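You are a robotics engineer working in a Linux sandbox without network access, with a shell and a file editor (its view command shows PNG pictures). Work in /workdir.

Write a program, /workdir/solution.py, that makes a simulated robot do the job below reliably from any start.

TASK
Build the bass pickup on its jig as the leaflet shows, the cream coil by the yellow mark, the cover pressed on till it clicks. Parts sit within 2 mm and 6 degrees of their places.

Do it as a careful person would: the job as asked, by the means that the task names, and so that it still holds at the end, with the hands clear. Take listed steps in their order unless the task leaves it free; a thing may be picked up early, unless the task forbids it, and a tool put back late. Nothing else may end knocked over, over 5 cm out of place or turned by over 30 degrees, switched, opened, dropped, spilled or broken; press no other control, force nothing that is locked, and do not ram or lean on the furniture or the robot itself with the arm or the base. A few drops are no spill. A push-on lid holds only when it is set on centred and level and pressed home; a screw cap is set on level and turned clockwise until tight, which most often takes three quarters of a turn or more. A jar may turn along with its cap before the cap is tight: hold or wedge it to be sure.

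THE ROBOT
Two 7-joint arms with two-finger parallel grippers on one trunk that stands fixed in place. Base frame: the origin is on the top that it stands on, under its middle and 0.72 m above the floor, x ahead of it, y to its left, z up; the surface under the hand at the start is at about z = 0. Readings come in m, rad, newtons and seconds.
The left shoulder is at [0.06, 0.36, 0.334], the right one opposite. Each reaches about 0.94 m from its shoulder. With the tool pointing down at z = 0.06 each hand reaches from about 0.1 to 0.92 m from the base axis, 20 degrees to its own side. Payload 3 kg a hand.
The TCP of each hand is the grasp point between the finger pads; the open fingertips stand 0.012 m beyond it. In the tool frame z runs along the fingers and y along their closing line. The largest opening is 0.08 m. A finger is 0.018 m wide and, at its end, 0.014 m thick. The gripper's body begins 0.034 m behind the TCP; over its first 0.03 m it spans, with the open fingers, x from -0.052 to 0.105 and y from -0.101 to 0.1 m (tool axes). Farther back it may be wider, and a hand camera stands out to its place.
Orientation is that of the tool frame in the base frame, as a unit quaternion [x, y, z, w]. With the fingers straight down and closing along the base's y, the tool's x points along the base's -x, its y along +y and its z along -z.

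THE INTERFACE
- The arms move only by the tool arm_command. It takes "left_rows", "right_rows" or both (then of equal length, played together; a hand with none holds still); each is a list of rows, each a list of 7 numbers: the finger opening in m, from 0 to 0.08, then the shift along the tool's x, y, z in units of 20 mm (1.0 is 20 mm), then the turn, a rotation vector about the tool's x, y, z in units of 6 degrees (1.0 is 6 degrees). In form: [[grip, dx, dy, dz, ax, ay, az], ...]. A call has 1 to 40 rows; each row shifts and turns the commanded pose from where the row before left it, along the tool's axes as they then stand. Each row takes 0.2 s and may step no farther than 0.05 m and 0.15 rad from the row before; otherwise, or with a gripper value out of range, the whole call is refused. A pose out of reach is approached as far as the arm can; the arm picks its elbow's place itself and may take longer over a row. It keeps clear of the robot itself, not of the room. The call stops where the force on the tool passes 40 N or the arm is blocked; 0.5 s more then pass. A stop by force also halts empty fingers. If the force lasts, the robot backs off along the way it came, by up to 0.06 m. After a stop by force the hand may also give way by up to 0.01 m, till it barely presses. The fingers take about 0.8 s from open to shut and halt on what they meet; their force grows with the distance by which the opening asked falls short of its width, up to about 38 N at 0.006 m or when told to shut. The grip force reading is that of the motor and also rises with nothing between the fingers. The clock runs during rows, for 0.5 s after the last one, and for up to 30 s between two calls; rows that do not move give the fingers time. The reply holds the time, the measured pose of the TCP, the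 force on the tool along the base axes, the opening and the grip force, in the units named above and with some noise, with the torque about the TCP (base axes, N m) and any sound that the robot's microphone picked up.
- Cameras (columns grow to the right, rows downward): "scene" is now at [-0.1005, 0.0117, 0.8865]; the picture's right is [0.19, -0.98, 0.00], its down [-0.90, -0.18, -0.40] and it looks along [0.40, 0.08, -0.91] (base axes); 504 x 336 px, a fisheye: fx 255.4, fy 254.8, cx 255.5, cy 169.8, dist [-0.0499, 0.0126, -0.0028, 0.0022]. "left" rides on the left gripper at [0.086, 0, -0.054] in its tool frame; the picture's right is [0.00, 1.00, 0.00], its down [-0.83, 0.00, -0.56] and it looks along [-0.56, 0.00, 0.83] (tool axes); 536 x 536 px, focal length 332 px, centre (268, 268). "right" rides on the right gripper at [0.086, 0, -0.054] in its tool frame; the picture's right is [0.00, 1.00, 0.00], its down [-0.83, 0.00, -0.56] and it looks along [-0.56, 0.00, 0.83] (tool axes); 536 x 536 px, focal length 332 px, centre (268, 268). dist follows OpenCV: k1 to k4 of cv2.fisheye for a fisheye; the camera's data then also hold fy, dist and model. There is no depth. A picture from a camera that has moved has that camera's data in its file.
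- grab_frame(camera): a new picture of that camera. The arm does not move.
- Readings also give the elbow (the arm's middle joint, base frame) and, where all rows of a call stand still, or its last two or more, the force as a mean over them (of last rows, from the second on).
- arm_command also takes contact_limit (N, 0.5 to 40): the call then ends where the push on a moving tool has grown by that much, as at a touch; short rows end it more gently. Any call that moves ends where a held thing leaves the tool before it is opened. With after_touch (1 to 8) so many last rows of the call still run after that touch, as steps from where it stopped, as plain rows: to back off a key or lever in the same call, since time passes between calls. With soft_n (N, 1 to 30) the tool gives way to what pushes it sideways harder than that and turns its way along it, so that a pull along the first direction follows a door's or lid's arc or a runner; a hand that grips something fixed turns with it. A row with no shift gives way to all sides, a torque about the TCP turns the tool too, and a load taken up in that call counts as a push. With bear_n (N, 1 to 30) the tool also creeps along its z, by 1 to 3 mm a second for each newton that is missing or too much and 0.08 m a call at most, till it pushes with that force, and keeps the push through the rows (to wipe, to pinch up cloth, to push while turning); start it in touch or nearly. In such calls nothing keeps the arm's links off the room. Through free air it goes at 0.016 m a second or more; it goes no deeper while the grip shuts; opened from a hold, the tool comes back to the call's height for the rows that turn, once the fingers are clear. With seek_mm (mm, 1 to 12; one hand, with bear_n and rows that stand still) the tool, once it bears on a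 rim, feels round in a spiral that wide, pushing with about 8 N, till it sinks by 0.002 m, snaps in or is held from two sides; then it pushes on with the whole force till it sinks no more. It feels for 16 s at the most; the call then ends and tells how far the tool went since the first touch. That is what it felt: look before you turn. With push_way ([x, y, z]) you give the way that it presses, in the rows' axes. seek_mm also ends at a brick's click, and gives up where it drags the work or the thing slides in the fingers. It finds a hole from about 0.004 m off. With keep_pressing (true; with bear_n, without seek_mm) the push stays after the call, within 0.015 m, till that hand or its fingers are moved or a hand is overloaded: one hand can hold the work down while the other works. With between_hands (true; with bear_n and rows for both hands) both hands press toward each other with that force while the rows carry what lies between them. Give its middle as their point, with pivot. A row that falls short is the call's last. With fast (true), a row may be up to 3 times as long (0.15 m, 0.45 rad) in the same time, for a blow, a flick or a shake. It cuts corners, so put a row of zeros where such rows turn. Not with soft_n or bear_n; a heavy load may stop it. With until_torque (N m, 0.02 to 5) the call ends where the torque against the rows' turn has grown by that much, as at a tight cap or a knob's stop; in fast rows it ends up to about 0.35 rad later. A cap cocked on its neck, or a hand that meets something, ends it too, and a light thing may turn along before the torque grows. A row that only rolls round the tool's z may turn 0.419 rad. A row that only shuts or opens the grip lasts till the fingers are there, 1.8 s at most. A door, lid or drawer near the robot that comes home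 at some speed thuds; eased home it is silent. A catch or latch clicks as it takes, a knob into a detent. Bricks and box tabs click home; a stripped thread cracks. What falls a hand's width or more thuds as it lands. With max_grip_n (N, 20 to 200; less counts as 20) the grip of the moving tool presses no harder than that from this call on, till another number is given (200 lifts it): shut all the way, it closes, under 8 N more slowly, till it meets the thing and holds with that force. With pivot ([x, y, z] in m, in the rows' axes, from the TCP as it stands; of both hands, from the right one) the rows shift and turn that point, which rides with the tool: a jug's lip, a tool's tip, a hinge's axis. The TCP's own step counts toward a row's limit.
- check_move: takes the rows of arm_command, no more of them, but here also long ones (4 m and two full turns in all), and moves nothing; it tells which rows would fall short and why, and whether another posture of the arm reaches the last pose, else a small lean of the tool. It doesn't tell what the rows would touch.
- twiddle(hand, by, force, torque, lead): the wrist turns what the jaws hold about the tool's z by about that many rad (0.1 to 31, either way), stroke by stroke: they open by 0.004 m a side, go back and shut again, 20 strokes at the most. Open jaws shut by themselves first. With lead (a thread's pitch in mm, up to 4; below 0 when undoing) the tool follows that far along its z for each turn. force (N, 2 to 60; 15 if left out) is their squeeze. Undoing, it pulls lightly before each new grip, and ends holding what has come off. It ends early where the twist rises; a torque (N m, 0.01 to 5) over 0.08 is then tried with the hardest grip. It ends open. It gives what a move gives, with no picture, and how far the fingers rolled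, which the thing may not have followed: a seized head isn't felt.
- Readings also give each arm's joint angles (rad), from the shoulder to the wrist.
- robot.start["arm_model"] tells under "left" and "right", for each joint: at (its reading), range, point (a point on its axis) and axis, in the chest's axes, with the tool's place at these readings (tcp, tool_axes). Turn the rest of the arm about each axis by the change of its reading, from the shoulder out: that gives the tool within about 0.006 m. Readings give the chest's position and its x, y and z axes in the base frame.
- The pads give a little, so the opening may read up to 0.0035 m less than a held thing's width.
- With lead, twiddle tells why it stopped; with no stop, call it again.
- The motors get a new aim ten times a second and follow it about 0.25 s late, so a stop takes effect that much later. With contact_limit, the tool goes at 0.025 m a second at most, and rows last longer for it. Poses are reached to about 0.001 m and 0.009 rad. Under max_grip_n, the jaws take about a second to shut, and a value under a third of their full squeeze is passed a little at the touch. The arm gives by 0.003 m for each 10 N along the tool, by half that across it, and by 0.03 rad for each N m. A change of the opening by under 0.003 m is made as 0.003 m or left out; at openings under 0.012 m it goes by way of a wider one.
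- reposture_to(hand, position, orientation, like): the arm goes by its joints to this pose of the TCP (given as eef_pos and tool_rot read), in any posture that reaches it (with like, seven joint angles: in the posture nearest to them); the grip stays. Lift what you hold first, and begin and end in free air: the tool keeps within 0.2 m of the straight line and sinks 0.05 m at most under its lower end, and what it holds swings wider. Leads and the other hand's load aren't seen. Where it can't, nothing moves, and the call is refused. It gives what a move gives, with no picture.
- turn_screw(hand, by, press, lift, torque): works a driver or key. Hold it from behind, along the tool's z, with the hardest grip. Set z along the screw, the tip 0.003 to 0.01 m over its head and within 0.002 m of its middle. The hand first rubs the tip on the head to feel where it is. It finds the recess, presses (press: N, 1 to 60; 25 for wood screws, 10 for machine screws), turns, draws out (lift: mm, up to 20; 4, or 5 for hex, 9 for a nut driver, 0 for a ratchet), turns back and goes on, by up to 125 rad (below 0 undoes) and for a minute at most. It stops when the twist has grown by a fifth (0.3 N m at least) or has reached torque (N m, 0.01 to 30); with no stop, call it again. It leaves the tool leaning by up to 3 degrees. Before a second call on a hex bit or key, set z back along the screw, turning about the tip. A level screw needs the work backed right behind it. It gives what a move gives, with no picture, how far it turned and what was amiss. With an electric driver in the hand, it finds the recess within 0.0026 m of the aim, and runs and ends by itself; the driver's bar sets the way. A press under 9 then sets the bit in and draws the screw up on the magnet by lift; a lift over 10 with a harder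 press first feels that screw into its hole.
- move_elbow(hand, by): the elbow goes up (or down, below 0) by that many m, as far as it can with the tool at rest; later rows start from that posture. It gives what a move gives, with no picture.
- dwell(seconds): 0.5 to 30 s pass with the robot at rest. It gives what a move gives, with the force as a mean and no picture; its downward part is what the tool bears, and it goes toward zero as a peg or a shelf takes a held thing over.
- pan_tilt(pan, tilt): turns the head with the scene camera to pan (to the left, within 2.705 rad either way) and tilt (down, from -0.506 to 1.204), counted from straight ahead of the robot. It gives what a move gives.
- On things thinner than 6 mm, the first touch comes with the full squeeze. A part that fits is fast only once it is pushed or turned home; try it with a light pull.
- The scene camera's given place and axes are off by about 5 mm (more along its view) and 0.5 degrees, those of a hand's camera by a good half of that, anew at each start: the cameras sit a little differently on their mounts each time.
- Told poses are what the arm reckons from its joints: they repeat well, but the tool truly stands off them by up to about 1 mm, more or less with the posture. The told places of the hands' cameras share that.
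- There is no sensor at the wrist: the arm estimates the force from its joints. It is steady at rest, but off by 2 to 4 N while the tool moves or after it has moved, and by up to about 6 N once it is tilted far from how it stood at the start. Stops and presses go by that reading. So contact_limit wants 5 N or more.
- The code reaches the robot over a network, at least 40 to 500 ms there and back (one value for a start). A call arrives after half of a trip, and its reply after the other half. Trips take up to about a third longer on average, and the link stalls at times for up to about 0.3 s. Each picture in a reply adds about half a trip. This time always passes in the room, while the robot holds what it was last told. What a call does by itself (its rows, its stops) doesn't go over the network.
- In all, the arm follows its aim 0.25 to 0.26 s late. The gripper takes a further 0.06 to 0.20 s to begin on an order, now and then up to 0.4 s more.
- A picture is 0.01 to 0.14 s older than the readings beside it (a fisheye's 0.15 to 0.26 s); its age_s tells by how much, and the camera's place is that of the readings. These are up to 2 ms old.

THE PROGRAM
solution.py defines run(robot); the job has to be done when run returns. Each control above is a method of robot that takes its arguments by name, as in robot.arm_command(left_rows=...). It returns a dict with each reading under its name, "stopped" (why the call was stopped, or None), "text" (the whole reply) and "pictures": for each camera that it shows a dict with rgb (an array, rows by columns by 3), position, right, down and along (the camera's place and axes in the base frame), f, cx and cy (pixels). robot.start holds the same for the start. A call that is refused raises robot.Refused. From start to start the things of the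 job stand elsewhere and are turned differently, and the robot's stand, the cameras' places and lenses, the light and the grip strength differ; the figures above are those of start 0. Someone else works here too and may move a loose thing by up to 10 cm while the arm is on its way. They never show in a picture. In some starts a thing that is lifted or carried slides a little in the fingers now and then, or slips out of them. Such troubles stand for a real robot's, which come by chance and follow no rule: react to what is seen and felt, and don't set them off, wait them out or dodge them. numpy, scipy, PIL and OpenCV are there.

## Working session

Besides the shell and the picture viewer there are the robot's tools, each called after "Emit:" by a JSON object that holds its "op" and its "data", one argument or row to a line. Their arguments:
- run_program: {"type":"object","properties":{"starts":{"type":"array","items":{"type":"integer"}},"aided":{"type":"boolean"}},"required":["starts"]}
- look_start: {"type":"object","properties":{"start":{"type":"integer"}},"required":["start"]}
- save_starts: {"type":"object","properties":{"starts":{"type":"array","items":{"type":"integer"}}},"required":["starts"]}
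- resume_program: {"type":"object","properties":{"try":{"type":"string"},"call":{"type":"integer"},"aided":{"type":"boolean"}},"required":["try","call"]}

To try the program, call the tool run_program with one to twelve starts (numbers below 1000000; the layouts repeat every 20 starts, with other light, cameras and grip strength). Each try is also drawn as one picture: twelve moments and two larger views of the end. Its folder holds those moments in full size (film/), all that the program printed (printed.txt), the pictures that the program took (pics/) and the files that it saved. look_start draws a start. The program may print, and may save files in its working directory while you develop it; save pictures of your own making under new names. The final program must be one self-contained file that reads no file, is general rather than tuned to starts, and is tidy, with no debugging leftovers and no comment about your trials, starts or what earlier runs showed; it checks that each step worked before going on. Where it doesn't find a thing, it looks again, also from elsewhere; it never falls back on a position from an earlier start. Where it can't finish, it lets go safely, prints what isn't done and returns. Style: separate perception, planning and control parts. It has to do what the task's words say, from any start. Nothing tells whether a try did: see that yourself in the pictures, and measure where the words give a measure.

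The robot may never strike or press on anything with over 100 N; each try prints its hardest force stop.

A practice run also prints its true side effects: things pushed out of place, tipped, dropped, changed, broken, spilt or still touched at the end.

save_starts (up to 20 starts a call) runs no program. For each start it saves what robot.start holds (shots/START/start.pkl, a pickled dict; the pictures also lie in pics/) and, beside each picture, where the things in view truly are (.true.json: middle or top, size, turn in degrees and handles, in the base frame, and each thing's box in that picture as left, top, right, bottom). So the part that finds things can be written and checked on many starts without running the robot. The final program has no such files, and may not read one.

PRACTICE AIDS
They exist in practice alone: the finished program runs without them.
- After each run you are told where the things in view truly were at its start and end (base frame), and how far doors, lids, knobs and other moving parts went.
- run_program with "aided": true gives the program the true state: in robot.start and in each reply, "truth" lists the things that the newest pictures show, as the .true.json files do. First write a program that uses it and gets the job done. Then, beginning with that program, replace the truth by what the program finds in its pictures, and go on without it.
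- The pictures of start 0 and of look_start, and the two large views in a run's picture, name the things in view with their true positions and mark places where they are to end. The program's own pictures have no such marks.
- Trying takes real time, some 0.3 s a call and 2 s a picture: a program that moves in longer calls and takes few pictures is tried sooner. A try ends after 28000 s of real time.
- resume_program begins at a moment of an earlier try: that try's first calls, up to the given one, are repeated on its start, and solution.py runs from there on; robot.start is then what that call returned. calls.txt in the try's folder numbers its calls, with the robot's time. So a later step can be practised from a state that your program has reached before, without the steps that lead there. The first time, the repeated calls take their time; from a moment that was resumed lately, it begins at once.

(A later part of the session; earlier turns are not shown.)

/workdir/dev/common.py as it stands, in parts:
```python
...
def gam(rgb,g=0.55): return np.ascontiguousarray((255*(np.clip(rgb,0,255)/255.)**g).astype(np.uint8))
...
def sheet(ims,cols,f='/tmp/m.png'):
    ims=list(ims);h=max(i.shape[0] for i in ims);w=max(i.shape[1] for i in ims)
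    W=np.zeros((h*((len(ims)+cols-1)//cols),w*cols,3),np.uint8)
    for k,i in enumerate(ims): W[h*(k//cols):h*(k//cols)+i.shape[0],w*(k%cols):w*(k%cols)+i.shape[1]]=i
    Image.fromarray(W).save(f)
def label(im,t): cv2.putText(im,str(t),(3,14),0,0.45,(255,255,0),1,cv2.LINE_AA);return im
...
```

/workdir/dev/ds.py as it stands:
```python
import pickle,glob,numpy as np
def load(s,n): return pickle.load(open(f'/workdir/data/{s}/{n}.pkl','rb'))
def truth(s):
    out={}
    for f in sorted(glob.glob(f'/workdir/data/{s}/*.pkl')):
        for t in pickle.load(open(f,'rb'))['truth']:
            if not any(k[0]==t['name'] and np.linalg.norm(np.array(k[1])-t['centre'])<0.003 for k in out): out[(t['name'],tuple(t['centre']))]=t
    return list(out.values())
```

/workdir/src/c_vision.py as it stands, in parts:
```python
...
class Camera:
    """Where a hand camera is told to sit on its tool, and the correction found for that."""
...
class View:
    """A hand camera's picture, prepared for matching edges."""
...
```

```bash
cd /workdir && cut -c1-260 runs/010_start12/log.txt | sed -n 1,150p
```

```text
  #1 arm_c r t=1.2 [ 484.7 -546.8  288.3] F [-0.7, -0.1, 0.1] gap 80.1 0.0    right joints allow a turn about the tool's z of: [2.443, -3.316]
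  #2 repos r t=3.2 [ 260.  -680.4  249.7] F [0.3, 0.1, 0.1] gap 80.1 0.0  ('q', [-1.025, -0.403, 0.01, 2.719, 0.007, 0.827, -0.005])  
  #3 arm_c l t=4.4 [404.7  67.5 264.8] F [1.5, 0.3, 2.3] gap 80.1 0.0    left joints allow a turn about the tool's z of: [4.363, -1.396]
  #4 repos l t=5.5 [290.2  49.8 240. ] F [0.2, 1.7, 2.5] gap 80.1 0.1  ('q', [0.819, -0.264, 0.038, 2.59, 0.241, 0.995, 0.709])  
  #5 repos l t=8.1 [270.1  49.9 169.6] F [-1.6, 1.4, 1.4] gap 80.1 0.1  ('q', [0.967, -0.209, 0.009, 2.8, 0.0, 0.553, -0.602])  
  #6 repos l t=9.5 [289.5 -50.1  99.8] F [-0.2, 2.9, 1.6] gap 80.1 0.1  ('q', [0.998, 0.223, 0.058, 2.498, -0.035, 0.426, -0.487])  
  #8 PIC left
  #9 repos l t=13.5 [309.8 -29.9 101.1] F [0.6, 0.6, 1.0] gap 80.1 0.0  ('q', [1.028, 0.204, -0.024, 2.524, 0.005, 0.41, 0.997])  
  #11 PIC left
  #12 repos l t=19.7 [270.2 -29.8 100.5] F [-1.5, 1.4, 0.4] gap 80.1 0.2  ('q', [0.963, 0.168, 0.105, 2.588, -0.04, 0.387, -2.035])  
  #14 PIC left
  #15 repos l t=24.0 [290.4 -74.4  90.9] F [1.0, 1.7, 0.9] gap 80.1 0.0  ('q', [1.136, 0.38, -0.017, 2.208, -0.171, 0.848, -0.319])  
  #17 PIC left
jig left [-0.08  0.04  0.41  0.06 -0.06  0.08]
  #18 repos l t=27.2 [300.2 100.  199.5] F [-2.0, -0.4, 0.6] gap 80.1 0.0  ('q', [0.815, -0.365, 0.01, 2.845, 0.007, 0.658, 0.03])  
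  #19 repos l t=30.9 [259.9 679.9 250.2] F [-1.1, -0.4, 1.1] gap 80.1 0.1  ('q', [-1.021, -0.405, 0.009, 2.721, 0.007, 0.829, -0.007])  
  #20 repos r t=33.4 [ 384.9 -359.9  119.7] F [-0.3, -1.8, 1.0] gap 80.1 0.0  ('q', [-0.017, -0.169, 0.019, 2.964, -0.003, 0.347, 0.003])  
  #21 repos r t=35.5 [ 270.1 -100.   119.5] F [0.5, -0.8, 0.0] gap 80.1 0.1  ('q', [0.848, -0.143, 0.047, 2.932, 0.014, 0.354, 0.01])  
  #22 repos r t=37.1 [289.3  -9.9 101.1] F [-0.8, 0.7, 0.2] gap 80.1 0.0  ('q', [0.997, 0.115, -0.005, 2.667, -0.003, 0.358, -0.578])  
  #24 PIC right
  #25 repos r t=41.1 [309.9 -30.2 100.9] F [-0.2, 1.3, 0.9] gap 80.1 0.0  ('q', [0.97, 0.105, -0.045, 2.684, 0.012, 0.349, 0.918])  
  #27 PIC right
  #28 repos r t=47.2 [269.8 -30.5 100.8] F [-1.3, -0.9, -0.2] gap 80.1 0.1  ('q', [0.841, 0.059, 0.157, 2.754, -0.026, 0.332, -2.121])  
  #30 PIC right
  #31 repos r t=51.6 [289.8  13.8  90.7] F [-1.0, 0.1, 0.9] gap 80.1 0.0  ('q', [1.063, 0.265, -0.003, 2.402, -0.215, 0.761, -0.333])  
  #33 PIC right
jig right [ 0.01  0.09  0.43  0.01 -0.05  0.61]
  #34 repos r t=54.5 [330.3 176.7 192.1] F [-0.5, 0.4, 0.5] gap 80.1 0.1  ('q', [1.105, 0.401, 0.023, 1.864, -0.099, 1.04, -0.387])  
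  #36 PIC right
===== plate
  #37 reposture_to REFUSED it found no way there; nothing moved
  #38 arm_c r t=57.5 [268.4 264.9 108.5] F [-0.1, 0.2, 0.3] gap 80.1 0.0    right joints allow a turn about the tool's z of: [0.0, -3.84]
  #40 PIC right
  #41 arm_c r t=59.6 [267.4 265.4  68.9] F [-1.4, -0.6, 0.4] gap 80.1 0.0    right joints allow a turn about the tool's z of: [1.571, -3.84]
  #43 PIC right
part [-0.18  0.92  0.08  0.06 -0.38  0.76] 0.6772812241849672
  #44 arm_c r t=62.0 [267.1 264.5  48.3] F [0.6, -0.5, 0.8] gap 63.9 0.1    right joints allow a turn about the tool's z of: [2.443, -3.84]
  #45 arm_c r t=63.8 [267.1 264.7  28.4] F [0.3, 0.2, -0.1] gap 63.9 0.1 {'contact_limit': 8}   right joints allow a turn about the tool's z of: [2.618, -3.84]
  #46 arm_c r t=65.6 [267.2 264.6  28.4] F [0.38, 0.2, 0.07] gap 47.1 31.0    right joints allow a turn about the tool's z of: [2.618, -3.84]
  #47 arm_c r t=67.0 [267.4 264.8  94.6] F [-0.6, -0.4, -1.4] gap 47.1 31.1    right joints allow a turn about the tool's z of: [0.524, -3.84]
  #48 repos r t=69.3 [290.6 -29.6  87.1] F [0.0, -0.6, -0.6] gap 47.1 30.8  ('q', [0.937, 0.131, 0.021, 2.709, -0.024, 0.307, -0.6])  
  #49 arm_c r t=70.0 [290.  -30.3  70. ] F [-0.9, -0.4, -0.8] gap 47.1 30.0    right joints allow a turn about the tool's z of: [3.491, -3.84]
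  #51 PIC right
inhand [-0.08 -0.17 -0.09  0.19 -0.23  0.08] [-0.12  0.06 -0.08 -0.16  0.37 -0.14] 0.6149677403604186 truth [  0.29   0.08  -0.78  -0.19   0.1  179.11]
  #52 arm_c r t=72.4 [290.1 -30.2  67.7] F [0.39, -0.4, -0.22] gap 47.1 30.5    right joints allow a turn about the tool's z of: [3.491, -3.84]
  #53 arm_c r t=76.6 [290.4 -29.9  33.5] F [0.5, -0.8, 6.5] gap 47.1 30.4 {'contact_limit': 8}   right joints allow a turn about the tool's z of: [3.491, -3.84]
  #54 arm_c r t=77.8 [290.4 -29.9  33.5] F [0.44, -0.85, 6.61] gap 47.1 30.6    right joints allow a turn about the tool's z of: [3.491, -3.84]
at [ 0.14 -0.3   0.65  0.5  -0.09  0.18]
  #55 arm_c r t=79.8 [290.3 -29.9  33.5] F [0.69, 1.34, 0.95] gap 56.1 0.1    right joints allow a turn about the tool's z of: [3.491, -3.84]
  #56 arm_c r t=81.3 [290.  -30.2  94.8] F [0.2, 0.6, -0.9] gap 56.1 0.0    right joints allow a turn about the tool's z of: [2.793, -3.142]
  #57 arm_c r t=83.1 [290.2 -30.   94.9] F [0.12, 0.16, -0.76] gap 80.1 0.1    right joints allow a turn about the tool's z of: [2.793, -3.142]
  #59 PIC right
placed [ 0.27 -0.23 -0.7  -0.23 -0.66  0.23] 0.5620529723768702 [{'name': 'pickup base plate', 'centre': [0.29, -0.029, 0.024], 'size': [0.09, 0.048, 0.008], 'yaw': -90.0, 'tilt': 0, 'foot_top_z': [0.02, 0.028]}]
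===== ferrite
  #60 repos r t=86.0 [264.  150.  108.3] F [-0.1, 0.0, -0.6] gap 80.1 0.1  ('q', [1.18, 0.368, 0.01, 2.222, -0.007, 0.555, -0.342])  
  #62 PIC right
  #63 arm_c r t=88.0 [264.3 150.7  69.2] F [-0.7, 0.4, 1.4] gap 80.1 0.0    right joints allow a turn about the tool's z of: [2.967, -4.014]
  #65 PIC right
part [ 0.26  0.13  0.16 -0.    0.    0.78] 0.596937422195832
  #66 arm_c r t=90.5 [264.  150.4  48.4] F [0.4, 0.0, 0.9] gap 28.1 0.1    right joints allow a turn about the tool's z of: [2.967, -4.014]
  #67 arm_c r t=92.1 [263.7 150.4  28.7] F [-0.2, 1.0, -0.1] gap 28.1 0.0 {'contact_limit': 8}   right joints allow a turn about the tool's z of: [2.967, -4.014]
  #68 arm_c r t=93.8 [263.7 150.3  28.6] F [-0.27, 0.89, -0.13] gap 11.2 31.1    right joints allow a turn about the tool's z of: [2.967, -4.014]
  #69 arm_c r t=95.4 [263.8 150.1  95.2] F [0.5, 0.2, -0.2] gap 0.0 23.0   stopped in row 4 (right hand): the held thing left the tool; the commanded pose is now the measured one right joints allow a turn about the tool's z of: [2.967, -4.014] | stopped in row
  #70 repos r t=97.1 [290.1 -30.3  87.1] F [-0.8, 0.9, -0.1] gap 0.0 23.4  ('q', [0.946, 0.127, 0.014, 2.716, -0.005, 0.297, -0.611])  
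  #71 arm_c r t=97.9 [290.1 -30.3  70. ] F [-0.5, -0.3, 0.6] gap 0.0 24.0    right joints allow a turn about the tool's z of: [3.491, -3.84]
  #73 PIC right
inhand [-0.56  0.21 -0.05 -0.04 -0.21 -0.17] [ 0.61 -0.04 -0.02 -0.04  0.13  0.18] -0.030345927310212926 truth [181.08  25.26 -41.89   0.1   -0.09 178.76]
  #74 arm_c r t=100.2 [290.4 -29.4  67.1] F [-0.33, 0.5, 0.77] gap 0.0 24.0    right joints allow a turn about the tool's z of: [3.491, -3.84]
  #75 arm_c r t=101.2 [290.4 -29.4  67.1] F [-0.1, 0.5, 0.7] gap 0.0 23.4    right joints allow a turn about the tool's z of: [3.491, -3.84]
  #76 arm_c r t=102.2 [290.4 -29.4  67.1] F [-0.2, 0.3, 0.7] gap 0.0 23.4    right joints allow a turn about the tool's z of: [3.491, -3.84]
  #77 arm_c r t=103.2 [289.6 -29.   67.1] F [0.4, 0.0, -0.1] gap 0.0 23.6    right joints allow a turn about the tool's z of: [3.491, -3.84]
  #78 arm_c r t=104.1 [289.6 -29.1  67.1] F [0.4, 0.0, 0.0] gap 0.0 23.7    right joints allow a turn about the tool's z of: [3.491, -3.84]
  #79 arm_c r t=108.1 [290.3 -29.7  34.5] F [0.8, 0.0, 3.6] gap 0.0 22.9 {'contact_limit': 8}   right joints allow a turn about the tool's z of: [3.491, -3.84]
  #80 arm_c r t=109.3 [290.3 -29.7  34.5] F [0.77, 0.17, 3.85] gap 0.0 23.6    right joints allow a turn about the tool's z of: [3.491, -3.84]
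at [-0.3  -0.19 -0.42 -0.03 -0.26  0.02]
  #81 arm_c r t=110.9 [290.4 -29.5  34.5] F [0.24, -0.56, 3.63] gap 13.9 0.0    right joints allow a turn about the tool's z of: [3.491, -3.84]
  #82 arm_c r t=112.2 [289.9 -30.3  94. ] F [0.1, 1.1, -1.4] gap 13.9 0.1    right joints allow a turn about the tool's z of: [2.793, -3.142]
  #83 arm_c r t=114.2 [290.  -30.2  94.4] F [-0.22, 0.8, -1.29] gap 80.1 0.1    right joints allow a turn about the tool's z of: [2.793, -3.142]
  #85 PIC right
placed [-0.37 -0.37 -0.49 -0.02  0.43  0.4 ] 0.06735272985923266 [{'name': 'ferrite bar', 'centre': [0.264, 0.15, 0.019], 'size': [0.068, 0.012, 0.006], 'yaw': -91.0, 'tilt': 0, 'foot_top_z': [0.016, 0.022]}]
===== cream
  #86 repos r t=117.9 [379.5 245.4 101.8] F [-1.1, -0.3, 0.1] gap 80.1 0.0  ('q', [1.072, 0.702, 0.016, 1.655, -0.017, 0.787, 0.396])  
  #88 PIC right
  #89 arm_c r t=120.1 [379.8 245.5  62.4] F [-0.8, 0.3, 0.3] gap 80.1 0.1    right joints allow a turn about the tool's z of: [2.094, -4.538]
  #91 PIC right
part [-0.54  0.28  0.   -0.01 -0.72  0.77] 0.7649323041849008
  #92 arm_c r t=122.6 [379.1 244.7  41.6] F [-0.2, 0.2, 0.8] gap 39.1 0.1    right joints allow a turn about the tool's z of: [2.094, -4.538]
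  #93 arm_c r t=124.3 [379.4 244.7  22.2] F [-0.8, -0.2, 1.6] gap 39.1 0.1 {'contact_limit': 8}   right joints allow a turn about the tool's z of: [2.094, -4.538]
  #94 arm_c r t=126.0 [379.4 244.7  22.2] F [-0.77, -0.1, 1.59] gap 22.8 31.1    right joints allow a turn about the tool's z of: [2.094, -4.538]
  #95 arm_c r t=127.4 [379.4 244.5  95. ] F [-0.3, 0.1, -1.6] gap 22.8 31.3    right joints allow a turn about the tool's z of: [2.094, -4.538]
  #96 repos r t=129.9 [278.2 -30.3  89.6] F [1.5, 0.7, -0.8] gap 22.8 30.8  ('q', [0.934, 0.108, 0.047, 2.737, -0.026, 0.3, -0.569])  
  #97 arm_c r t=130.7 [278.1 -30.1  72.2] F [-0.5, 0.0, -0.2] gap 22.8 31.1    right joints allow a turn about the tool's z of: [3.491, -3.84]
  #99 PIC right
inhand [ 0.42 -0.04 -0.14  0.13 -0.3   0.11] [-0.38 -0.08  0.35 -0.1   0.41 -0.17] 0.45327946926192947 truth [-0.23 -0.05  0.05  0.04  0.17 -0.52]
  #100 arm_c r t=133.1 [278.2 -30.   69.2] F [-0.93, 1.07, -0.27] gap 22.8 30.9    right joints allow a turn about the tool's z of: [3.491, -3.84]
  #101 arm_c r t=134.1 [278.2 -30.   69.2] F [-1.0, 1.0, -0.3] gap 22.8 30.8    right joints allow a turn about the tool's z of: [3.491, -3.84]
  #102 arm_c r t=135.0 [277.9 -30.7  68.9] F [-0.2, 0.2, -0.8] gap 22.8 30.8    right joints allow a turn about the tool's z of: [3.491, -3.84]
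  #103 arm_c r t=136.0 [277.9 -30.7  68.9] F [-0.2, 0.2, -0.8] gap 22.8 31.3    right joints allow a turn about the tool's z of: [3.491, -3.84]
  #104 arm_c r t=137.0 [279.3 -30.9  68.7] F [-0.4, -0.5, 0.0] gap 22.8 30.9    right joints allow a turn about the tool's z of: [3.491, -3.84]
  #105 arm_c r t=140.6 [278.6 -30.6  42.4] F [-0.3, 0.6, 1.5] gap 22.8 30.9 {'contact_limit': 8}  stopped in row 14 (right hand): the force on the tool changed by as much as was asked; the commanded pose now lies on the row's line, as far along as the tool got
  #106 arm_c r t=141.8 [278.6 -30.7  42.4] F [-0.29, 0.64, 1.47] gap 22.8 30.8    right joints allow a turn about the tool's z of: [3.491, -3.84]
at [-0.22 -0.45 -0.38  0.03 -0.37 -0.12]
  #107 arm_c r t=143.4 [278.7 -30.8  42.3] F [-0.36, 0.49, 1.43] gap 30.8 0.0    right joints allow a turn about the tool's z of: [3.491, -3.84]
  #108 arm_c r t=144.6 [278.3 -30.7  95.3] F [0.7, 0.8, -0.6] gap 30.8 0.0    right joints allow a turn about the tool's z of: [2.618, -3.142]
  #109 arm_c r t=146.3 [278.3 -30.7  95.1] F [0.72, 0.77, -0.49] gap 80.1 0.0    right joints allow a turn about the tool's z of: [2.618, -3.142]
  #111 PIC right
placed [ 0.72 -0.08 -2.44  0.42 -0.67 -0.06] 0.6089297374002807 [{'name': 'cream coil', 'centre': [0.278, -0.03, 0.034], 'size': [0.088, 0.023, 0.013], 'yaw': 90.0, 'tilt': 5, 'foot_top_z': [0.026, 0.041]}]
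===== red
  #112 repos r t=149.4 [371.8 140.9 106.2] F [0.4, -0.8, -0.6] gap 80.1 0.2  ('q', [0.969, 0.461, 0.045, 2.068, -0.033, 0.616, -0.691])  
  #114 PIC right
  #115 arm_c r t=151.6 [372.2 141.3  65.9] F [-0.5, 0.9, -0.5] gap 80.1 0.0    right joints allow a turn about the tool's z of: [3.316, -3.491]
  #117 PIC right
part [-0.28  0.4  -0.11 -0.01 -0.52  0.16] 0.7546005948636834
  #118 arm_c r t=154.3 [371.8 140.8  45.9] F [0.2, -0.1, 0.2] gap 38.9 0.1    right joints allow a turn about the tool's z of: [3.316, -3.491]
  #119 arm_c r t=155.9 [371.8 140.4  26.1] F [-0.4, 0.1, 1.1] gap 38.9 0.0 {'contact_limit': 8}   right joints allow a turn about the tool's z of: [3.316, -3.491]
  #120 arm_c r t=157.6 [371.8 140.4  26.2] F [-0.36, 0.07, 1.24] gap 22.8 30.8    right joints allow a turn about the tool's z of: [3.316, -3.491]
  #121 arm_c r t=159.0 [371.6 140.3  95. ] F [0.3, 0.2, -0.6] gap 22.8 31.3    right joints allow a turn about the tool's z of: [3.316, -3.491]
  #122 repos r t=160.8 [302.2 -30.4  93.3] F [0.5, 0.9, -0.9] gap 22.8 30.7  ('q', [0.915, 0.12, 0.021, 2.698, 0.0, 0.318, -0.649])  
  #123 arm_c r t=161.6 [302.1 -30.   76.1] F [-0.1, 1.6, -0.8] gap 22.8 30.5    right joints allow a turn about the tool's z of: [3.491, -3.84]
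  #125 PIC right
inhand [ 0.61 -0.09 -0.51  0.07 -0.6   0.16] [-0.63 -0.04  0.83 -0.12  0.31  0.01] 0.5308821317199868 truth [-0.61 -0.01  0.53 -0.01  0.55 -0.87]
  #126 arm_c r t=164.0 [302.1 -30.8  73.6] F [0.4, -0.36, 0.75] gap 22.8 30.8    right joints allow a turn about the tool's z of: [3.491, -3.84]
  #127 arm_c r t=164.9 [302.1 -30.7  73.6] F [0.5, 0.0, 1.0] gap 22.8 30.4    right joints allow a turn about the tool's z of: [3.491, -3.84]
  #128 arm_c r t=165.9 [302.5 -29.8  73.6] F [0.3, 0.1, 0.5] gap 22.8 31.1    right joints allow a turn about the tool's z of: [3.491, -3.84]
  #129 arm_c r t=166.9 [302.5 -29.8  73.6] F [0.3, 0.2, 0.5] gap 22.8 31.1    right joints allow a turn about the tool's z of: [3.491, -3.84]
  #130 arm_c r t=167.8 [301.8 -30.8  74.1] F [-0.1, 1.9, -1.1] gap 22.8 31.1    right joints allow a turn about the tool's z of: [3.491, -3.84]
  #131 arm_c r t=170.4 [302.1 -30.5  55.1] F [0.4, 0.0, 0.4] gap 22.8 30.9 {'contact_limit': 8}   right joints allow a turn about the tool's z of: [3.491, -3.84]
  #132 arm_c r t=171.6 [302.1 -30.6  55. ] F [0.28, 0.1, 0.21] gap 22.8 31.2    right joints allow a turn about the tool's z of: [3.491, -3.84]
at [-0.21 -0.01  7.74 -0.03 -0.03  0.19]
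  #133 arm_c r t=173.2 [302.1 -30.6  55. ] F [0.27, 0.08, 0.64] gap 30.8 0.1    right joints allow a turn about the tool's z of: [3.491, -3.84]
  #134 arm_c r t=174.1 [302.3 -31.4  94.4] F [-0.9, -0.9, -1.1] gap 30.8 0.1    right joints allow a turn about the tool's z of: [2.793, -3.142]
  #135 arm_c r t=176.2 [302.9 -30.8  94.5] F [-0.18, -0.7, -0.4] gap 79.9 0.0    right joints allow a turn about the tool's z of: [2.793, -3.142]
  #137 PIC right
placed [ 1.19  0.18 -2.99 -0.69 -1.41 -0.09] 0.6110119648174434 [{'name': 'red coil', 'centre': [0.302, -0.03, 0.034], 'size': [0.088, 0.023, 0.013], 'yaw': 90.0, 'tilt': 5, 'foot_top_z': [0.026, 0.041]}]
  #138 repos r t=179.0 [ 269.7 -100.2  120. ] F [0.0, 2.0, 0.2] gap 79.9 0.1  ('q', [0.878, -0.145, 0.014, 2.934, 0.002, 0.354, 0.016])  
  #139 repos r t=181.2 [ 385.3 -360.2  120.2] F [-1.0, 1.7, 0.5] gap 79.9 0.0  ('q', [0.005, -0.169, -0.005, 2.958, 0.003, 0.356, -0.005])  
  #140 repos r t=183.7 [ 259.6 -679.8  249.9] F [0.8, 1.5, -0.2] gap 79.9 0.1  ('q', [-1.025, -0.405, 0.01, 2.721, 0.01, 0.826, -0.01])  
  #141 repos l t=187.4 [299.6 100.1 200.1] F [-1.0, 1.2, 0.3] gap 80.1 0.1  ('q', [0.799, -0.367, 0.03, 2.845, 0.014, 0.663, 0.028])  
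  #142 reposture_to REFUSED it found no way there; nothing moved
  #143 arm_c l t=190.2 [ 270.  -242.1  192.1] F [-1.4, 1.7, 2.0] gap 80.1 0.0    left joints allow a turn about the tool's z of: [3.84, 0.0]
  #145 PIC left
[{'name': 'pickup base plate', 'centre': [0.29, -0.029, 0.024], 'size': [0.09, 0.048, 0.008], 'yaw': -90.0, 'tilt': 0, 'foot_top_z': [0.02, 0.028]}, {'name': 'ferrite bar', 'centre': [0.264, 0.15, 0.019], 'size': [0.068, 0.012, 0.006], 'yaw': -91.0, 'tilt': 0,
===== {'name': 'silver pole piece', 'centre': [0.358, -0.148, 0.011], 'size': [0.01, 0.01, 0.022], 'yaw': -65.0, 'tilt': 0, 'foot_top_z': [0.0, 0.023]}
  #146 repos l t=192.9 [ 358.3 -147.7   85.3] F [0.4, -0.1, -1.9] gap 80.1 0.0  ('q', [1.025, 0.503, 0.014, 2.07, -0.009, 0.567, -0.522])  
  #148 PIC left
  #149 arm_c l t=195.4 [ 357.5 -148.6   45. ] F [-0.4, 2.0, -0.7] gap 21.8 0.2    left joints allow a turn about the tool's z of: [3.665, -3.142]
  #151 PIC left
pole [ 0.3577 -0.1483  0.022 ]
  #152 arm_c l t=198.4 [ 357.8 -148.1   25.3] F [-1.0, 2.0, -0.7] gap 21.8 0.0 {'contact_limit': 8}   left joints allow a turn about the tool's z of: [3.665, -3.142]
  #154 PIC left
```

View /workdir/runs/010_start12/film.png

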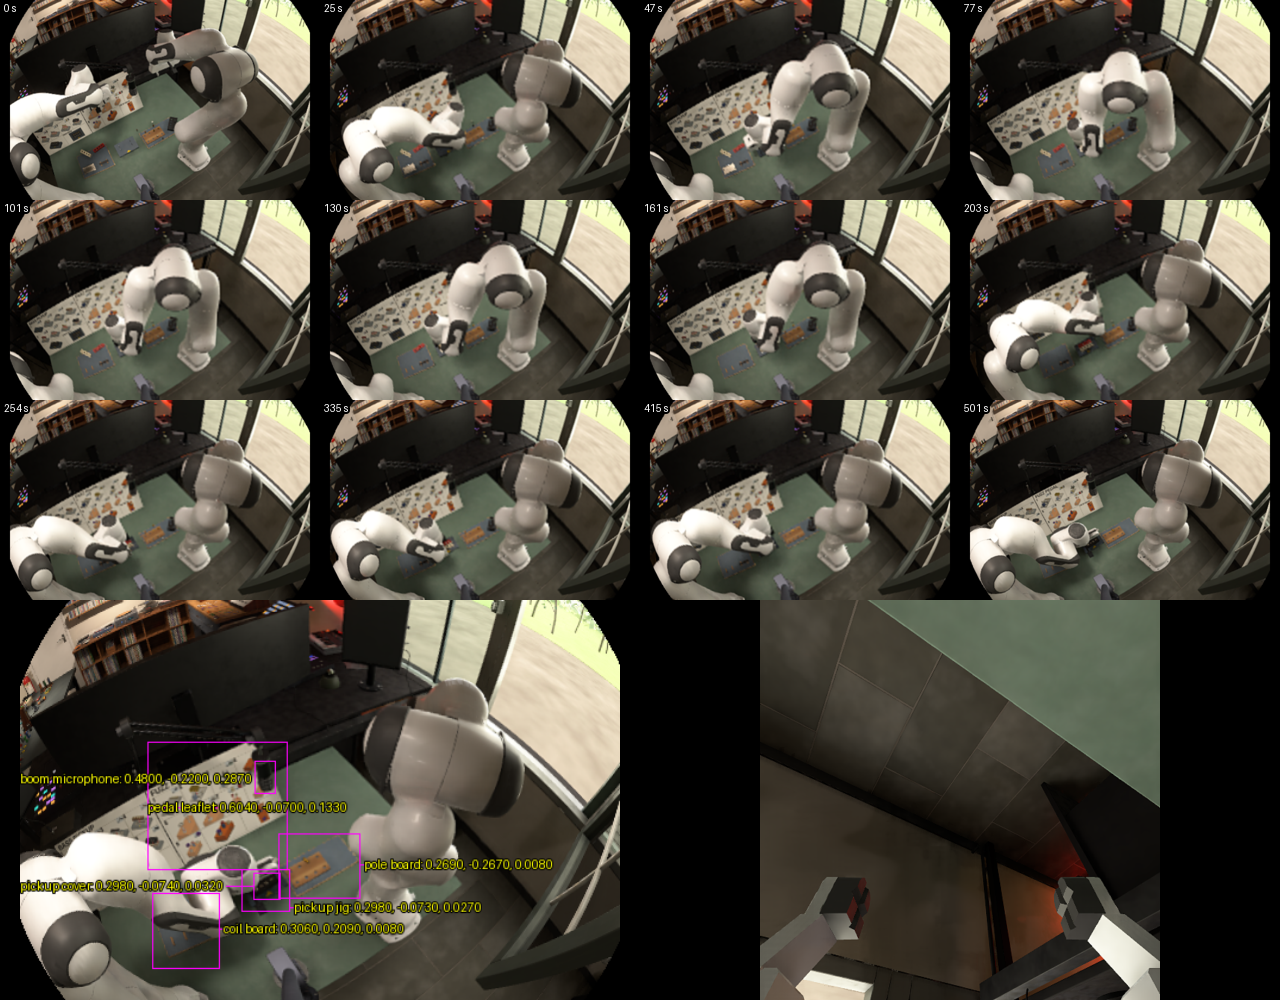

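```bash
cd /workdir && sed -e 's/left joints allow a turn about the tool.s z of: \[[^]]*\]//' runs/010_start12/log.txt | grep -v PIC | cut -c1-330 | awk 'NR>131' | grep -v "^  #.* arm_c l t=[0-9.]* \[[^]]*\] F \[[^]]*\] gap [0-9.]* [0-9.]* *$" | head -150
```

```text
at [-0.03  0.25 10.13 -0.06  0.06 -0.08]
[('silv', [0.278, -0.001, 0.033], 2)]
===== {'name': 'silver pole piece', 'centre': [0.355, -0.265, 0.011], 'size': [0.01, 0.01, 0.022], 'yaw': -75.0, 'tilt': 0, 'foot_top_z': [0.0, 0.023]}
  #174 repos l t=224.8 [ 355.3 -265.1   84.5] F [-1.5, 1.6, 0.5] gap 80.1 0.1  ('q', [1.117, 0.754, 0.014, 1.611, -0.014, 0.782, 0.613])  
pole [ 0.3553 -0.2649  0.022 ]
  #180 arm_c l t=230.3 [ 355.3 -265.4   25.5] F [1.4, 0.8, 1.0] gap 21.8 0.1 {'contact_limit': 8}   
held [  0.1    0.     3.4    0.25 180.     0.  ]
  #185 repos l t=237.1 [277.9 -20.5  90. ] F [-0.1, 0.3, -0.2] gap 8.5 30.6  ('q', [1.037, 0.188, 0.012, 2.602, -0.01, 0.349, -0.513])  
  #195 arm_c l t=248.1 [278.1 -20.6  58.3] F [0.1, -0.7, -0.6] gap 8.5 31.4 {'contact_limit': 8}   
at [ 0.13  0.13 10.61  0.03 -0.03  0.08]
[('silv', [0.278, -0.001, 0.033], 2), ('silv', [0.278, -0.021, 0.034], 5)]
===== {'name': 'silver pole piece', 'centre': [0.246, -0.238, 0.019], 'size': [0.01, 0.01, 0.022], 'yaw': -91.0, 'tilt': 0, 'foot_top_z': [0.008, 0.031]}
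  #202 repos l t=257.1 [ 245.9 -238.3   92.9] F [-1.4, 0.4, 1.0] gap 80.1 0.1  ('q', [1.244, 0.571, 0.026, 1.918, -0.024, 0.653, -1.333])  
pole [ 0.2462 -0.2388  0.03  ]
  #208 arm_c l t=262.3 [ 246.2 -238.4   33.2] F [0.4, 1.6, 2.3] gap 22.1 0.1 {'contact_limit': 8}   
held [ -0.18   0.     3.3    0.15 179.94  -0.35]
  #213 repos l t=268.2 [278.2 -39.   89.2] F [0.1, 0.1, -0.1] gap 8.5 32.0  ('q', [1.051, 0.223, 0.019, 2.545, 0.0, 0.38, -0.504])  
  #219 arm_c l t=275.2 [278.2 -39.5  58.1] F [-0.4, 0.6, 1.3] gap 8.5 30.7 {'contact_limit': 8}   
at [ 0.29  0.19 10.29 -0.08  0.08 -0.15]
[('silv', [0.278, -0.001, 0.033], 1), ('silv', [0.278, -0.021, 0.034], 4), ('silv', [0.277, -0.04, 0.034], 5)]
===== {'name': 'silver pole piece', 'centre': [0.213, -0.257, 0.019], 'size': [0.01, 0.01, 0.022], 'yaw': -145.0, 'tilt': 0, 'foot_top_z': [0.008, 0.031]}
  #226 reposture_to REFUSED it found no way there; nothing moved
  #227 arm_c l t=284.3 [ 215.2 -246.6   93.3] F [-2.0, 0.6, 0.4] gap 79.6 0.2    left hand out of reach, approached as far as the arm can: row 8 (row 8: the arm would meet the other arm; short by 0.011 m and 0.052 rad) | 
pole [ 0.2136 -0.2571  0.03  ]
  #233 arm_c l t=290.0 [ 214.4 -256.8   33.1] F [-1.0, 0.2, 1.1] gap 22.3 0.1 {'contact_limit': 8}   
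held [  -0.72    0.      3.4     0.6  -179.86   -0.13]
  #237 arm_c l t=293.8 [ 214.3 -257.6   58.3] F [-0.8, 1.5, 0.5] gap 8.5 31.2    left hand out of reach, approached as far as the arm can: row 2 (row 2: the arm would meet the other arm; short by 0.013 m and 0.0 rad) | 
  #238 repos l t=295.6 [278.3 -57.6  90. ] F [-1.5, 2.2, 0.8] gap 8.5 30.9  ('q', [1.075, 0.253, 0.012, 2.494, -0.014, 0.391, -0.459])  
  #248 arm_c l t=306.6 [277.8 -57.7  58.1] F [-1.8, 0.4, 0.6] gap 8.5 31.3 {'contact_limit': 8}   
at [ 0.05 -0.2  10.47  0.11  0.11 -0.05]
[('silv', [0.278, -0.001, 0.033], 1), ('silv', [0.278, -0.021, 0.034], 4), ('silv', [0.277, -0.04, 0.034], 5), ('silv', [0.278, -0.059, 0.033], 2)]
===== {'name': 'gold pole piece', 'centre': [0.324, -0.255, 0.019], 'size': [0.01, 0.01, 0.022], 'yaw': 138.0, 'tilt': 0, 'foot_top_z': [0.008, 0.031]}
  #255 repos l t=316.1 [ 323.9 -255.8   92.7] F [-0.2, 3.2, 0.0] gap 79.7 0.2  ('q', [1.171, 0.679, -0.005, 1.721, 0.003, 0.744, 0.642])  
pole [ 0.3236 -0.2553  0.03  ]
  #261 arm_c l t=321.8 [ 323.9 -255.3   33.3] F [0.5, -0.3, 0.5] gap 22.1 0.1 {'contact_limit': 8}   
held [  0.22   0.     3.3    0.03 179.83   0.3 ]
  #266 repos l t=328.4 [301.8  -1.4  89.5] F [0.7, 1.0, -1.4] gap 8.5 31.1  ('q', [0.916, 0.185, 0.059, 2.609, -0.037, 0.353, -0.559])  
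  #272 arm_c l t=335.3 [301.7  -1.4  58.1] F [-2.2, 1.2, 0.0] gap 8.5 31.1 {'contact_limit': 8}   
at [-0.17 -0.23 10.5   0.08 -0.12  0.26]
[('silv', [0.278, -0.001, 0.033], 1), ('silv', [0.278, -0.021, 0.034], 4), ('silv', [0.278, -0.04, 0.034], 5), ('silv', [0.278, -0.059, 0.033], 2), ('gold', [0.302, -0.002, 0.033], 1)]
===== {'name': 'gold pole piece', 'centre': [0.311, -0.186, 0.019], 'size': [0.01, 0.01, 0.022], 'yaw': -27.0, 'tilt': 0, 'foot_top_z': [0.008, 0.031]}
  #279 repos l t=344.0 [ 310.4 -186.2   93. ] F [-1.9, 1.7, -0.4] gap 79.6 0.1  ('q', [1.108, 0.513, 0.031, 2.021, -0.024, 0.613, -0.415])  
pole [ 0.3114 -0.1863  0.03  ]
  #285 arm_c l t=349.6 [ 311.6 -186.6   33. ] F [-0.8, -0.1, 1.2] gap 22.1 0.1 {'contact_limit': 8}   
held [   0.12    0.      2.9    -0.   -179.92   -0.38]
  #290 repos l t=355.8 [301.8 -20.7  89.2] F [-0.4, 0.6, -1.5] gap 8.5 30.8  ('q', [0.953, 0.216, 0.047, 2.56, -0.033, 0.363, -0.541])  
  #296 arm_c l t=362.8 [301.9 -21.3  57.4] F [-0.7, 1.6, -0.7] gap 8.5 30.8 {'contact_limit': 8}   
at [ 0.13 -0.06 10.29 -0.06  0.06 -0.08]
[('silv', [0.278, -0.001, 0.033], 1), ('silv', [0.278, -0.021, 0.034], 4), ('silv', [0.278, -0.04, 0.034], 5), ('silv', [0.278, -0.059, 0.033], 2), ('gold', [0.302, -0.002, 0.033], 1), ('gold', [0.302, -0.021, 0.033], 4)]
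===== {'name': 'gold pole piece', 'centre': [0.291, -0.239, 0.019], 'size': [0.01, 0.01, 0.022], 'yaw': -91.0, 'tilt': 0, 'foot_top_z': [0.008, 0.031]}
  #303 repos l t=371.8 [ 290.9 -239.4   92.8] F [-1.1, 1.6, 1.3] gap 80.1 0.1  ('q', [1.182, 0.609, 0.023, 1.848, -0.019, 0.688, 0.169])  
pole [ 0.2908 -0.2389  0.0301]
  #309 arm_c l t=377.5 [ 290.5 -239.2   33.5] F [-2.4, 1.6, 0.6] gap 21.8 0.1 {'contact_limit': 8}   
held [  0.09   0.     3.6    0.   179.9   -0.09]
  #313 arm_c l t=381.6 [ 290.7 -238.5   90. ] F [-1.2, 0.8, -0.6] gap 0.0 23.8   stopped in row 3 (left hand): the held thing left the tool; the commanded pose is now the measured one  | stopped in row 3 (left hand): the held thing left the tool; the commanded pose is now the measured one
  #314 repos l t=383.4 [301.7 -40.2  89.6] F [-1.5, 1.1, -0.1] gap 0.0 24.5  ('q', [0.979, 0.246, 0.044, 2.506, -0.037, 0.386, -0.513])  
  #324 arm_c l t=394.2 [301.5 -40.6  58.5] F [-0.7, 1.0, 0.4] gap 0.0 24.3 {'contact_limit': 8}   
at [-0.24 -0.59 10.37  0.16 -0.04  0.25]
[('silv', [0.278, -0.001, 0.033], 1), ('silv', [0.278, -0.021, 0.034], 4), ('silv', [0.278, -0.04, 0.034], 5), ('silv', [0.278, -0.059, 0.033], 2), ('gold', [0.302, -0.002, 0.033], 1), ('gold', [0.302, -0.021, 0.033], 4)]
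===== {'name': 'gold pole piece', 'centre': [0.291, -0.273, 0.019], 'size': [0.01, 0.01, 0.022], 'yaw': -91.0, 'tilt': 0, 'foot_top_z': [0.008, 0.031]}
  #331 reposture_to REFUSED it found no way there; nothing moved
pole [ 0.2908 -0.2735  0.03  ]
  #338 arm_c l t=409.0 [ 290.9 -273.4   33.1] F [-0.5, 1.9, 0.9] gap 21.8 0.1 {'contact_limit': 8}   
held [  -0.12    0.      3.2     0.   -179.69   -0.13]
  #343 repos l t=415.1 [301.7 -60.1  89.3] F [-0.5, 1.9, 0.0] gap 8.5 30.6  ('q', [0.983, 0.279, 0.059, 2.452, -0.047, 0.401, -0.485])  
  #353 arm_c l t=425.1 [302.3 -61.5  65.7] F [-1.0, 1.4, 1.2] gap 8.5 30.7 {'contact_limit': 8}  stopped in row 8 (left hand): the force on the tool changed by as much as was asked; the commanded pose now lies on the row's line, as far along as the tool got  | stopped in row 8 (left hand): the force on the tool changed by as muc
at [ 1.2   0.39 18.05  0.1  -0.04  0.08]
  #357 arm_c l t=433.4 [301.9 -60.1  52.9] F [-1.09, 1.99, 6.45] gap 8.5 31.1 {'bear_n': 8, 'seek_mm': 3}  stopped in row 4 (left hand): it sank and bears again, or is held from two sides; the commanded pose is now the measured one  | the left tool went since the first touch: [-0.0005, 0.0014, -0.0123] | stopped in row 4 (left h
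at [-0.23 -0.08  5.25  0.83  0.37 -0.08]
  #358 arm_c l t=434.9 [301.6 -60.   58.1] F [-1.4, 1.0, -0.4] gap 8.5 31.2 {'contact_limit': 8}   
[('silv', [0.278, -0.001, 0.033], 1), ('silv', [0.278, -0.021, 0.033], 3), ('silv', [0.278, -0.04, 0.033], 4), ('silv', [0.278, -0.059, 0.033], 1), ('gold', [0.302, -0.002, 0.033], 1), ('gold', [0.302, -0.021, 0.033], 3), ('gold', [0.302, -0.058, 0.033], 4)]
===== cover
  #364 reposture_to REFUSED it found no way there; nothing moved
  #365 arm_c l t=444.9 [ 272.2 -321.2  106.1] F [0.1, 1.2, 0.8] gap 79.2 0.1    left hand out of reach, approached as far as the arm can: row 7 (row 7: the arm would meet the other arm; short by 0.01 m and 0.017 rad) | 
  #368 arm_c l t=447.4 [ 269.8 -337.8   93.3] F [-2.3, 2.3, 1.3] gap 79.2 0.1    left hand out of reach, approached as far as the arm can: row 1 (row 1: the arm would meet the other arm; short by 0.01 m and 0.017 rad) | 
part [-0.4   0.34  0.14 -0.02 -0.39 -0.2 ] 0.7452480661272814
  #372 arm_c l t=451.5 [ 265.8 -369.2   28. ] F [-0.4, -0.1, 0.8] gap 70.4 0.0 {'contact_limit': 8}   
  #374 arm_c l t=454.3 [ 266.5 -369.    53.7] F [0.3, 0.8, 0.5] gap 53.2 31.1    left hand out of reach, approached as far as the arm can: row 2 (row 2: the arm would meet the other arm; short by 0.008 m and 0.0 rad) | 
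  #375 reposture_to REFUSED it found no way there; nothing moved
inhand [ 0.11  0.43 -1.14  0.43 -0.59  0.3 ] [-0.02  0.09  1.11  0.01  0.29 -0.13] 0.6300934562792637 truth [-0.11  0.48 -0.29 -0.3   0.77 -0.34]
  #381 arm_c l t=464.4 [290.3 -30.3  42.8] F [-0.8, 3.2, 1.6] gap 53.2 30.8 {'contact_limit': 8}  stopped in row 18 (left hand): the force on the tool changed by as much as was asked; the commanded pose now lies on the row's line, as far along as the tool got  | stopped in row 18 (left hand): the force on the tool changed by as 
at [ 0.34  0.22  1.28  0.02  0.01 -0.27]
placed [-0.39  0.19  1.3   0.2  -0.56  0.87] 0.6249405691258141 [{'name': 'pickup cover', 'centre': [0.29, -0.03, 0.033], 'size': [0.096, 0.054, 0.023], 'yaw': -89.0, 'tilt': 0, 'foot_top_z': [0.022, 0.044]}]
  #390 arm_c l t=477.5 [289.7 -30.2  56.5] F [-0.3, 0.6, 1.4] gap 35.5 0.2 {'contact_limit': 6}  stopped in row 14 (left hand): the force on the tool changed by as much as was asked; the commanded pose now lies on the row's line, as far along as the tool got  | stopped in row 14 (left hand): the force on the tool changed by as m
  #397 arm_c l t=488.7 [289.7 -30.1  55.4] F [-1.43, 8.69, 26.45] gap 35.5 0.1     | heard: snap
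[{'name': 'pickup cover', 'centre': [0.29, -0.03, 0.032], 'size': [0.096, 0.054, 0.023], 'yaw': -89.0, 'tilt': 0, 'foot_top_z': [0.021, 0.043]}]
  #404 repos l t=500.1 [288.7 -30.4 103.7] F [-0.8, 0.0, -0.5] gap 79.6 0.0  ('q', [1.204, 0.171, -0.178, 2.59, -0.674, 0.312, 1.669])  
cpu 4.988313797 calls 406
```

```bash
cd /workdir && sed -e 's/left joints allow a turn about the tool.s z of: \[[^]]*\]//' runs/010_start12/log.txt | cut -c1-200 | tail -22; cat >> dev/common.py <<'E'
def rload(run,n):
    d=pickle.load(open(glob.glob(f'/workdir/runs/{run}')[0]+f'/v{n:04d}.pkl','rb'));d['picture']['rgb']=cv2.imdecode(d['picture']['rgb'],-1);return d
def rview(run,n,camera=None):
    d=rload(run,n);c=Camera.__new__(Camera);c.mount,c.correction=d['camera']
    v=View(d['picture'],camera or c,np.array(d['pos']),d['gap']);v.truth=d['truth'];v.side=d['side'];return v
def rnums(run): return sorted(int(f[-8:-4]) for f in glob.glob(f'/workdir/runs/{run}/v*.pkl'))
E
cat > dev/show.py <<'E'
from common import *
run=sys.argv[1];size=int(sys.argv[2])
ns=[]
for a in sys.argv[3:]:
    if '-' in a: lo,hi=map(int,a.split('-'));ns+=[n for n in rnums(run) if lo<=n<=hi]
    else: ns.append(int(a))
sheet([label(cv2.resize(gam(rload(run,n)['picture']['rgb'][::-1,::-1],0.7),(size,size),interpolation=cv2.INTER_AREA),n) for n in ns],min(len(ns),1620//size))
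E
python dev/show.py 010_start12 400 51 59 99 125 154 160-170 326-335 380 403 406; python - <<'E'
import sys;sys.path.insert(0,'/workdir/dev')
from common import *
print(rnums('010_start12'))
for n in (403,406): print([(t['name'],t['centre'],t['yaw']) for t in rload('010_start12',n)['truth'] if 'jig' in t['name']])
for n in rnums('010_start12'):
  if 300<n<345: print(n,[(t['centre'],t['yaw'],t['tilt']) for t in rload('010_start12',n)['truth'] if 'gold' in t['name']])
E
```

```text
  #385 arm_c l t=469.9 [289.8 -30.1  94.8] F [-1.15, 2.07, -0.02] gap 80.1 0.0    
  #387 PIC left
placed [-0.39  0.19  1.3   0.2  -0.56  0.87] 0.6249405691258141 [{'name': 'pickup cover', 'centre': [0.29, -0.03, 0.033], 'size': [0.096, 0.054, 0.023], 'yaw': -89.0, 'tilt': 0, 'foot_top_z': [0.022, 
  #388 arm_c l t=472.9 [289.9 -30.1  94.8] F [-1.15, 2.06, -0.01] gap 35.5 0.1    
  #389 arm_c l t=474.1 [290.1 -29.5  67.1] F [-2.03, 0.48, 0.28] gap 35.5 0.1    
  #390 arm_c l t=477.5 [289.7 -30.2  56.5] F [-0.3, 0.6, 1.4] gap 35.5 0.2 {'contact_limit': 6}  stopped in row 14 (left hand): the force on the tool changed by as much as was asked; the commanded pos
  #391 arm_c l t=479.0 [289.7 -30.3  56.5] F [-0.39, 1.16, 3.78] gap 35.5 0.1    
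  #392 arm_c l t=480.6 [289.8 -30.5  56.4] F [-0.56, 2.81, 9.33] gap 35.5 0.1    
  #393 arm_c l t=482.2 [289.9 -30.5  56.3] F [-0.75, 4.01, 12.19] gap 35.5 0.0    
  #394 arm_c l t=483.8 [289.9 -30.5  56.3] F [-0.87, 4.9, 14.94] gap 35.5 0.1    
  #395 arm_c l t=485.3 [289.9 -30.5  56.2] F [-1.0, 6.69, 20.58] gap 35.5 0.0    
  #396 arm_c l t=486.9 [289.9 -30.6  56.1] F [-1.13, 7.4, 23.24] gap 35.5 0.0    
  #397 arm_c l t=488.7 [289.7 -30.1  55.4] F [-1.43, 8.69, 26.45] gap 35.5 0.1     | heard: snap
  #398 arm_c l t=490.3 [289.7 -30.2  55.4] F [-1.5, 9.36, 29.61] gap 35.5 0.0    
  #399 arm_c l t=491.8 [289.7 -30.2  55.3] F [-1.58, 10.06, 32.32] gap 35.5 0.0    
  #400 arm_c l t=492.9 [290.5 -29.2 106.2] F [-0.7, 1.1, -1.0] gap 35.5 0.1    
  #401 arm_c l t=494.7 [290.5 -29.4 106.3] F [-0.66, 1.1, -1.01] gap 79.6 0.1    
  #403 PIC left
[{'name': 'pickup cover', 'centre': [0.29, -0.03, 0.032], 'size': [0.096, 0.054, 0.023], 'yaw': -89.0, 'tilt': 0, 'foot_top_z': [0.021, 0.043]}]
  #404 repos l t=500.1 [288.7 -30.4 103.7] F [-0.8, 0.0, -0.5] gap 79.6 0.0  ('q', [1.204, 0.171, -0.178, 2.59, -0.674, 0.312, 1.669])  
  #406 PIC left
cpu 4.988313797 calls 406
[8, 11, 14, 17, 24, 27, 30, 33, 36, 40, 43, 51, 59, 62, 65, 73, 85, 88, 91, 99, 111, 114, 117, 125, 137, 145, 148, 151, 154, 159, 166, 173, 176, 179, 182, 187, 194, 201, 204, 207, 210, 215, 218, 225, 229, 232, 235, 240, 247, 254, 257, 260, 263, 268, 271, 278, 281, 284, 287, 292, 295, 302, 305, 308, 311, 316, 323, 330, 334, 337, 340, 345, 352, 356, 363, 367, 370, 379, 387, 403, 406]
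[('pickup jig', [0.29, -0.03, 0.027], -90.0)]
[('pickup jig', [0.298, -0.073, 0.027], -86.0)]
302 [([0.302, -0.002, 0.033], 80.0, 1), ([0.302, -0.021, 0.033], -27.0, 4), ([0.291, -0.239, 0.019], -91.0, 0), ([0.291, -0.273, 0.019], -91.0, 0)]
305 [([0.291, -0.239, 0.019], -91.0, 0), ([0.291, -0.273, 0.019], -91.0, 0)]
308 [([0.291, -0.239, 0.019], -91.0, 0), ([0.291, -0.273, 0.019], -91.0, 0)]
311 [([0.291, -0.239, 0.019], -91.0, 0), ([0.291, -0.273, 0.019], -91.0, 0)]
316 [([0.302, -0.002, 0.033], 80.0, 1), ([0.302, -0.021, 0.033], -27.0, 4), ([0.297, -0.234, 0.021], -74.0, 90), ([0.291, -0.273, 0.019], -91.0, 0)]
323 [([0.302, -0.002, 0.033], 80.0, 1), ([0.302, -0.021, 0.033], -27.0, 4), ([0.297, -0.234, 0.021], -74.0, 90), ([0.291, -0.273, 0.019], -91.0, 0)]
330 [([0.302, -0.002, 0.033], 80.0, 1), ([0.302, -0.021, 0.033], -27.0, 4), ([0.297, -0.234, 0.021], -74.0, 90), ([0.291, -0.273, 0.019], -91.0, 0)]
334 [([0.297, -0.234, 0.021], -74.0, 90), ([0.291, -0.273, 0.019], -91.0, 0)]
337 [([0.297, -0.234, 0.021], -74.0, 90), ([0.291, -0.273, 0.019], -91.0, 0)]
340 [([0.297, -0.234, 0.021], -74.0, 90), ([0.291, -0.273, 0.019], -91.0, 0)]Traceback (most recent call last):
  File "/workdir/dev/show.py", line 7, in <module>
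    sheet([label(cv2.resize(gam(rload(run,n)['picture']['rgb'][::-1,::-1],0.7),(size,size),interpolation=cv2.INTER_AREA),n) for n in ns],min(len(ns),1620//size))
                                ~~~~~^^^^^^^
  File "/workdir/dev/common.py", line 36, in rload
    d=pickle.load(open(glob.glob(f'/workdir/runs/{run}')[0]+f'/v{n:04d}.pkl','rb'));d['picture']['rgb']=cv2.imdecode(d['picture']['rgb'],-1);return d
                  ~~~~^^^^^^^^^^^^^^^^^^^^^^^^^^^^^^^^^^^^^^^^^^^^^^^^^^^^^^^^^^^^
FileNotFoundError: [Errno 2] No such file or directory: '/workdir/runs/010_start12/v0380.pkl'
```

```bash
cd /workdir && python dev/show.py 010_start12 400 51 59 99 125 151 154 159 166 330 379 403 406
```

```text
(no output)
```

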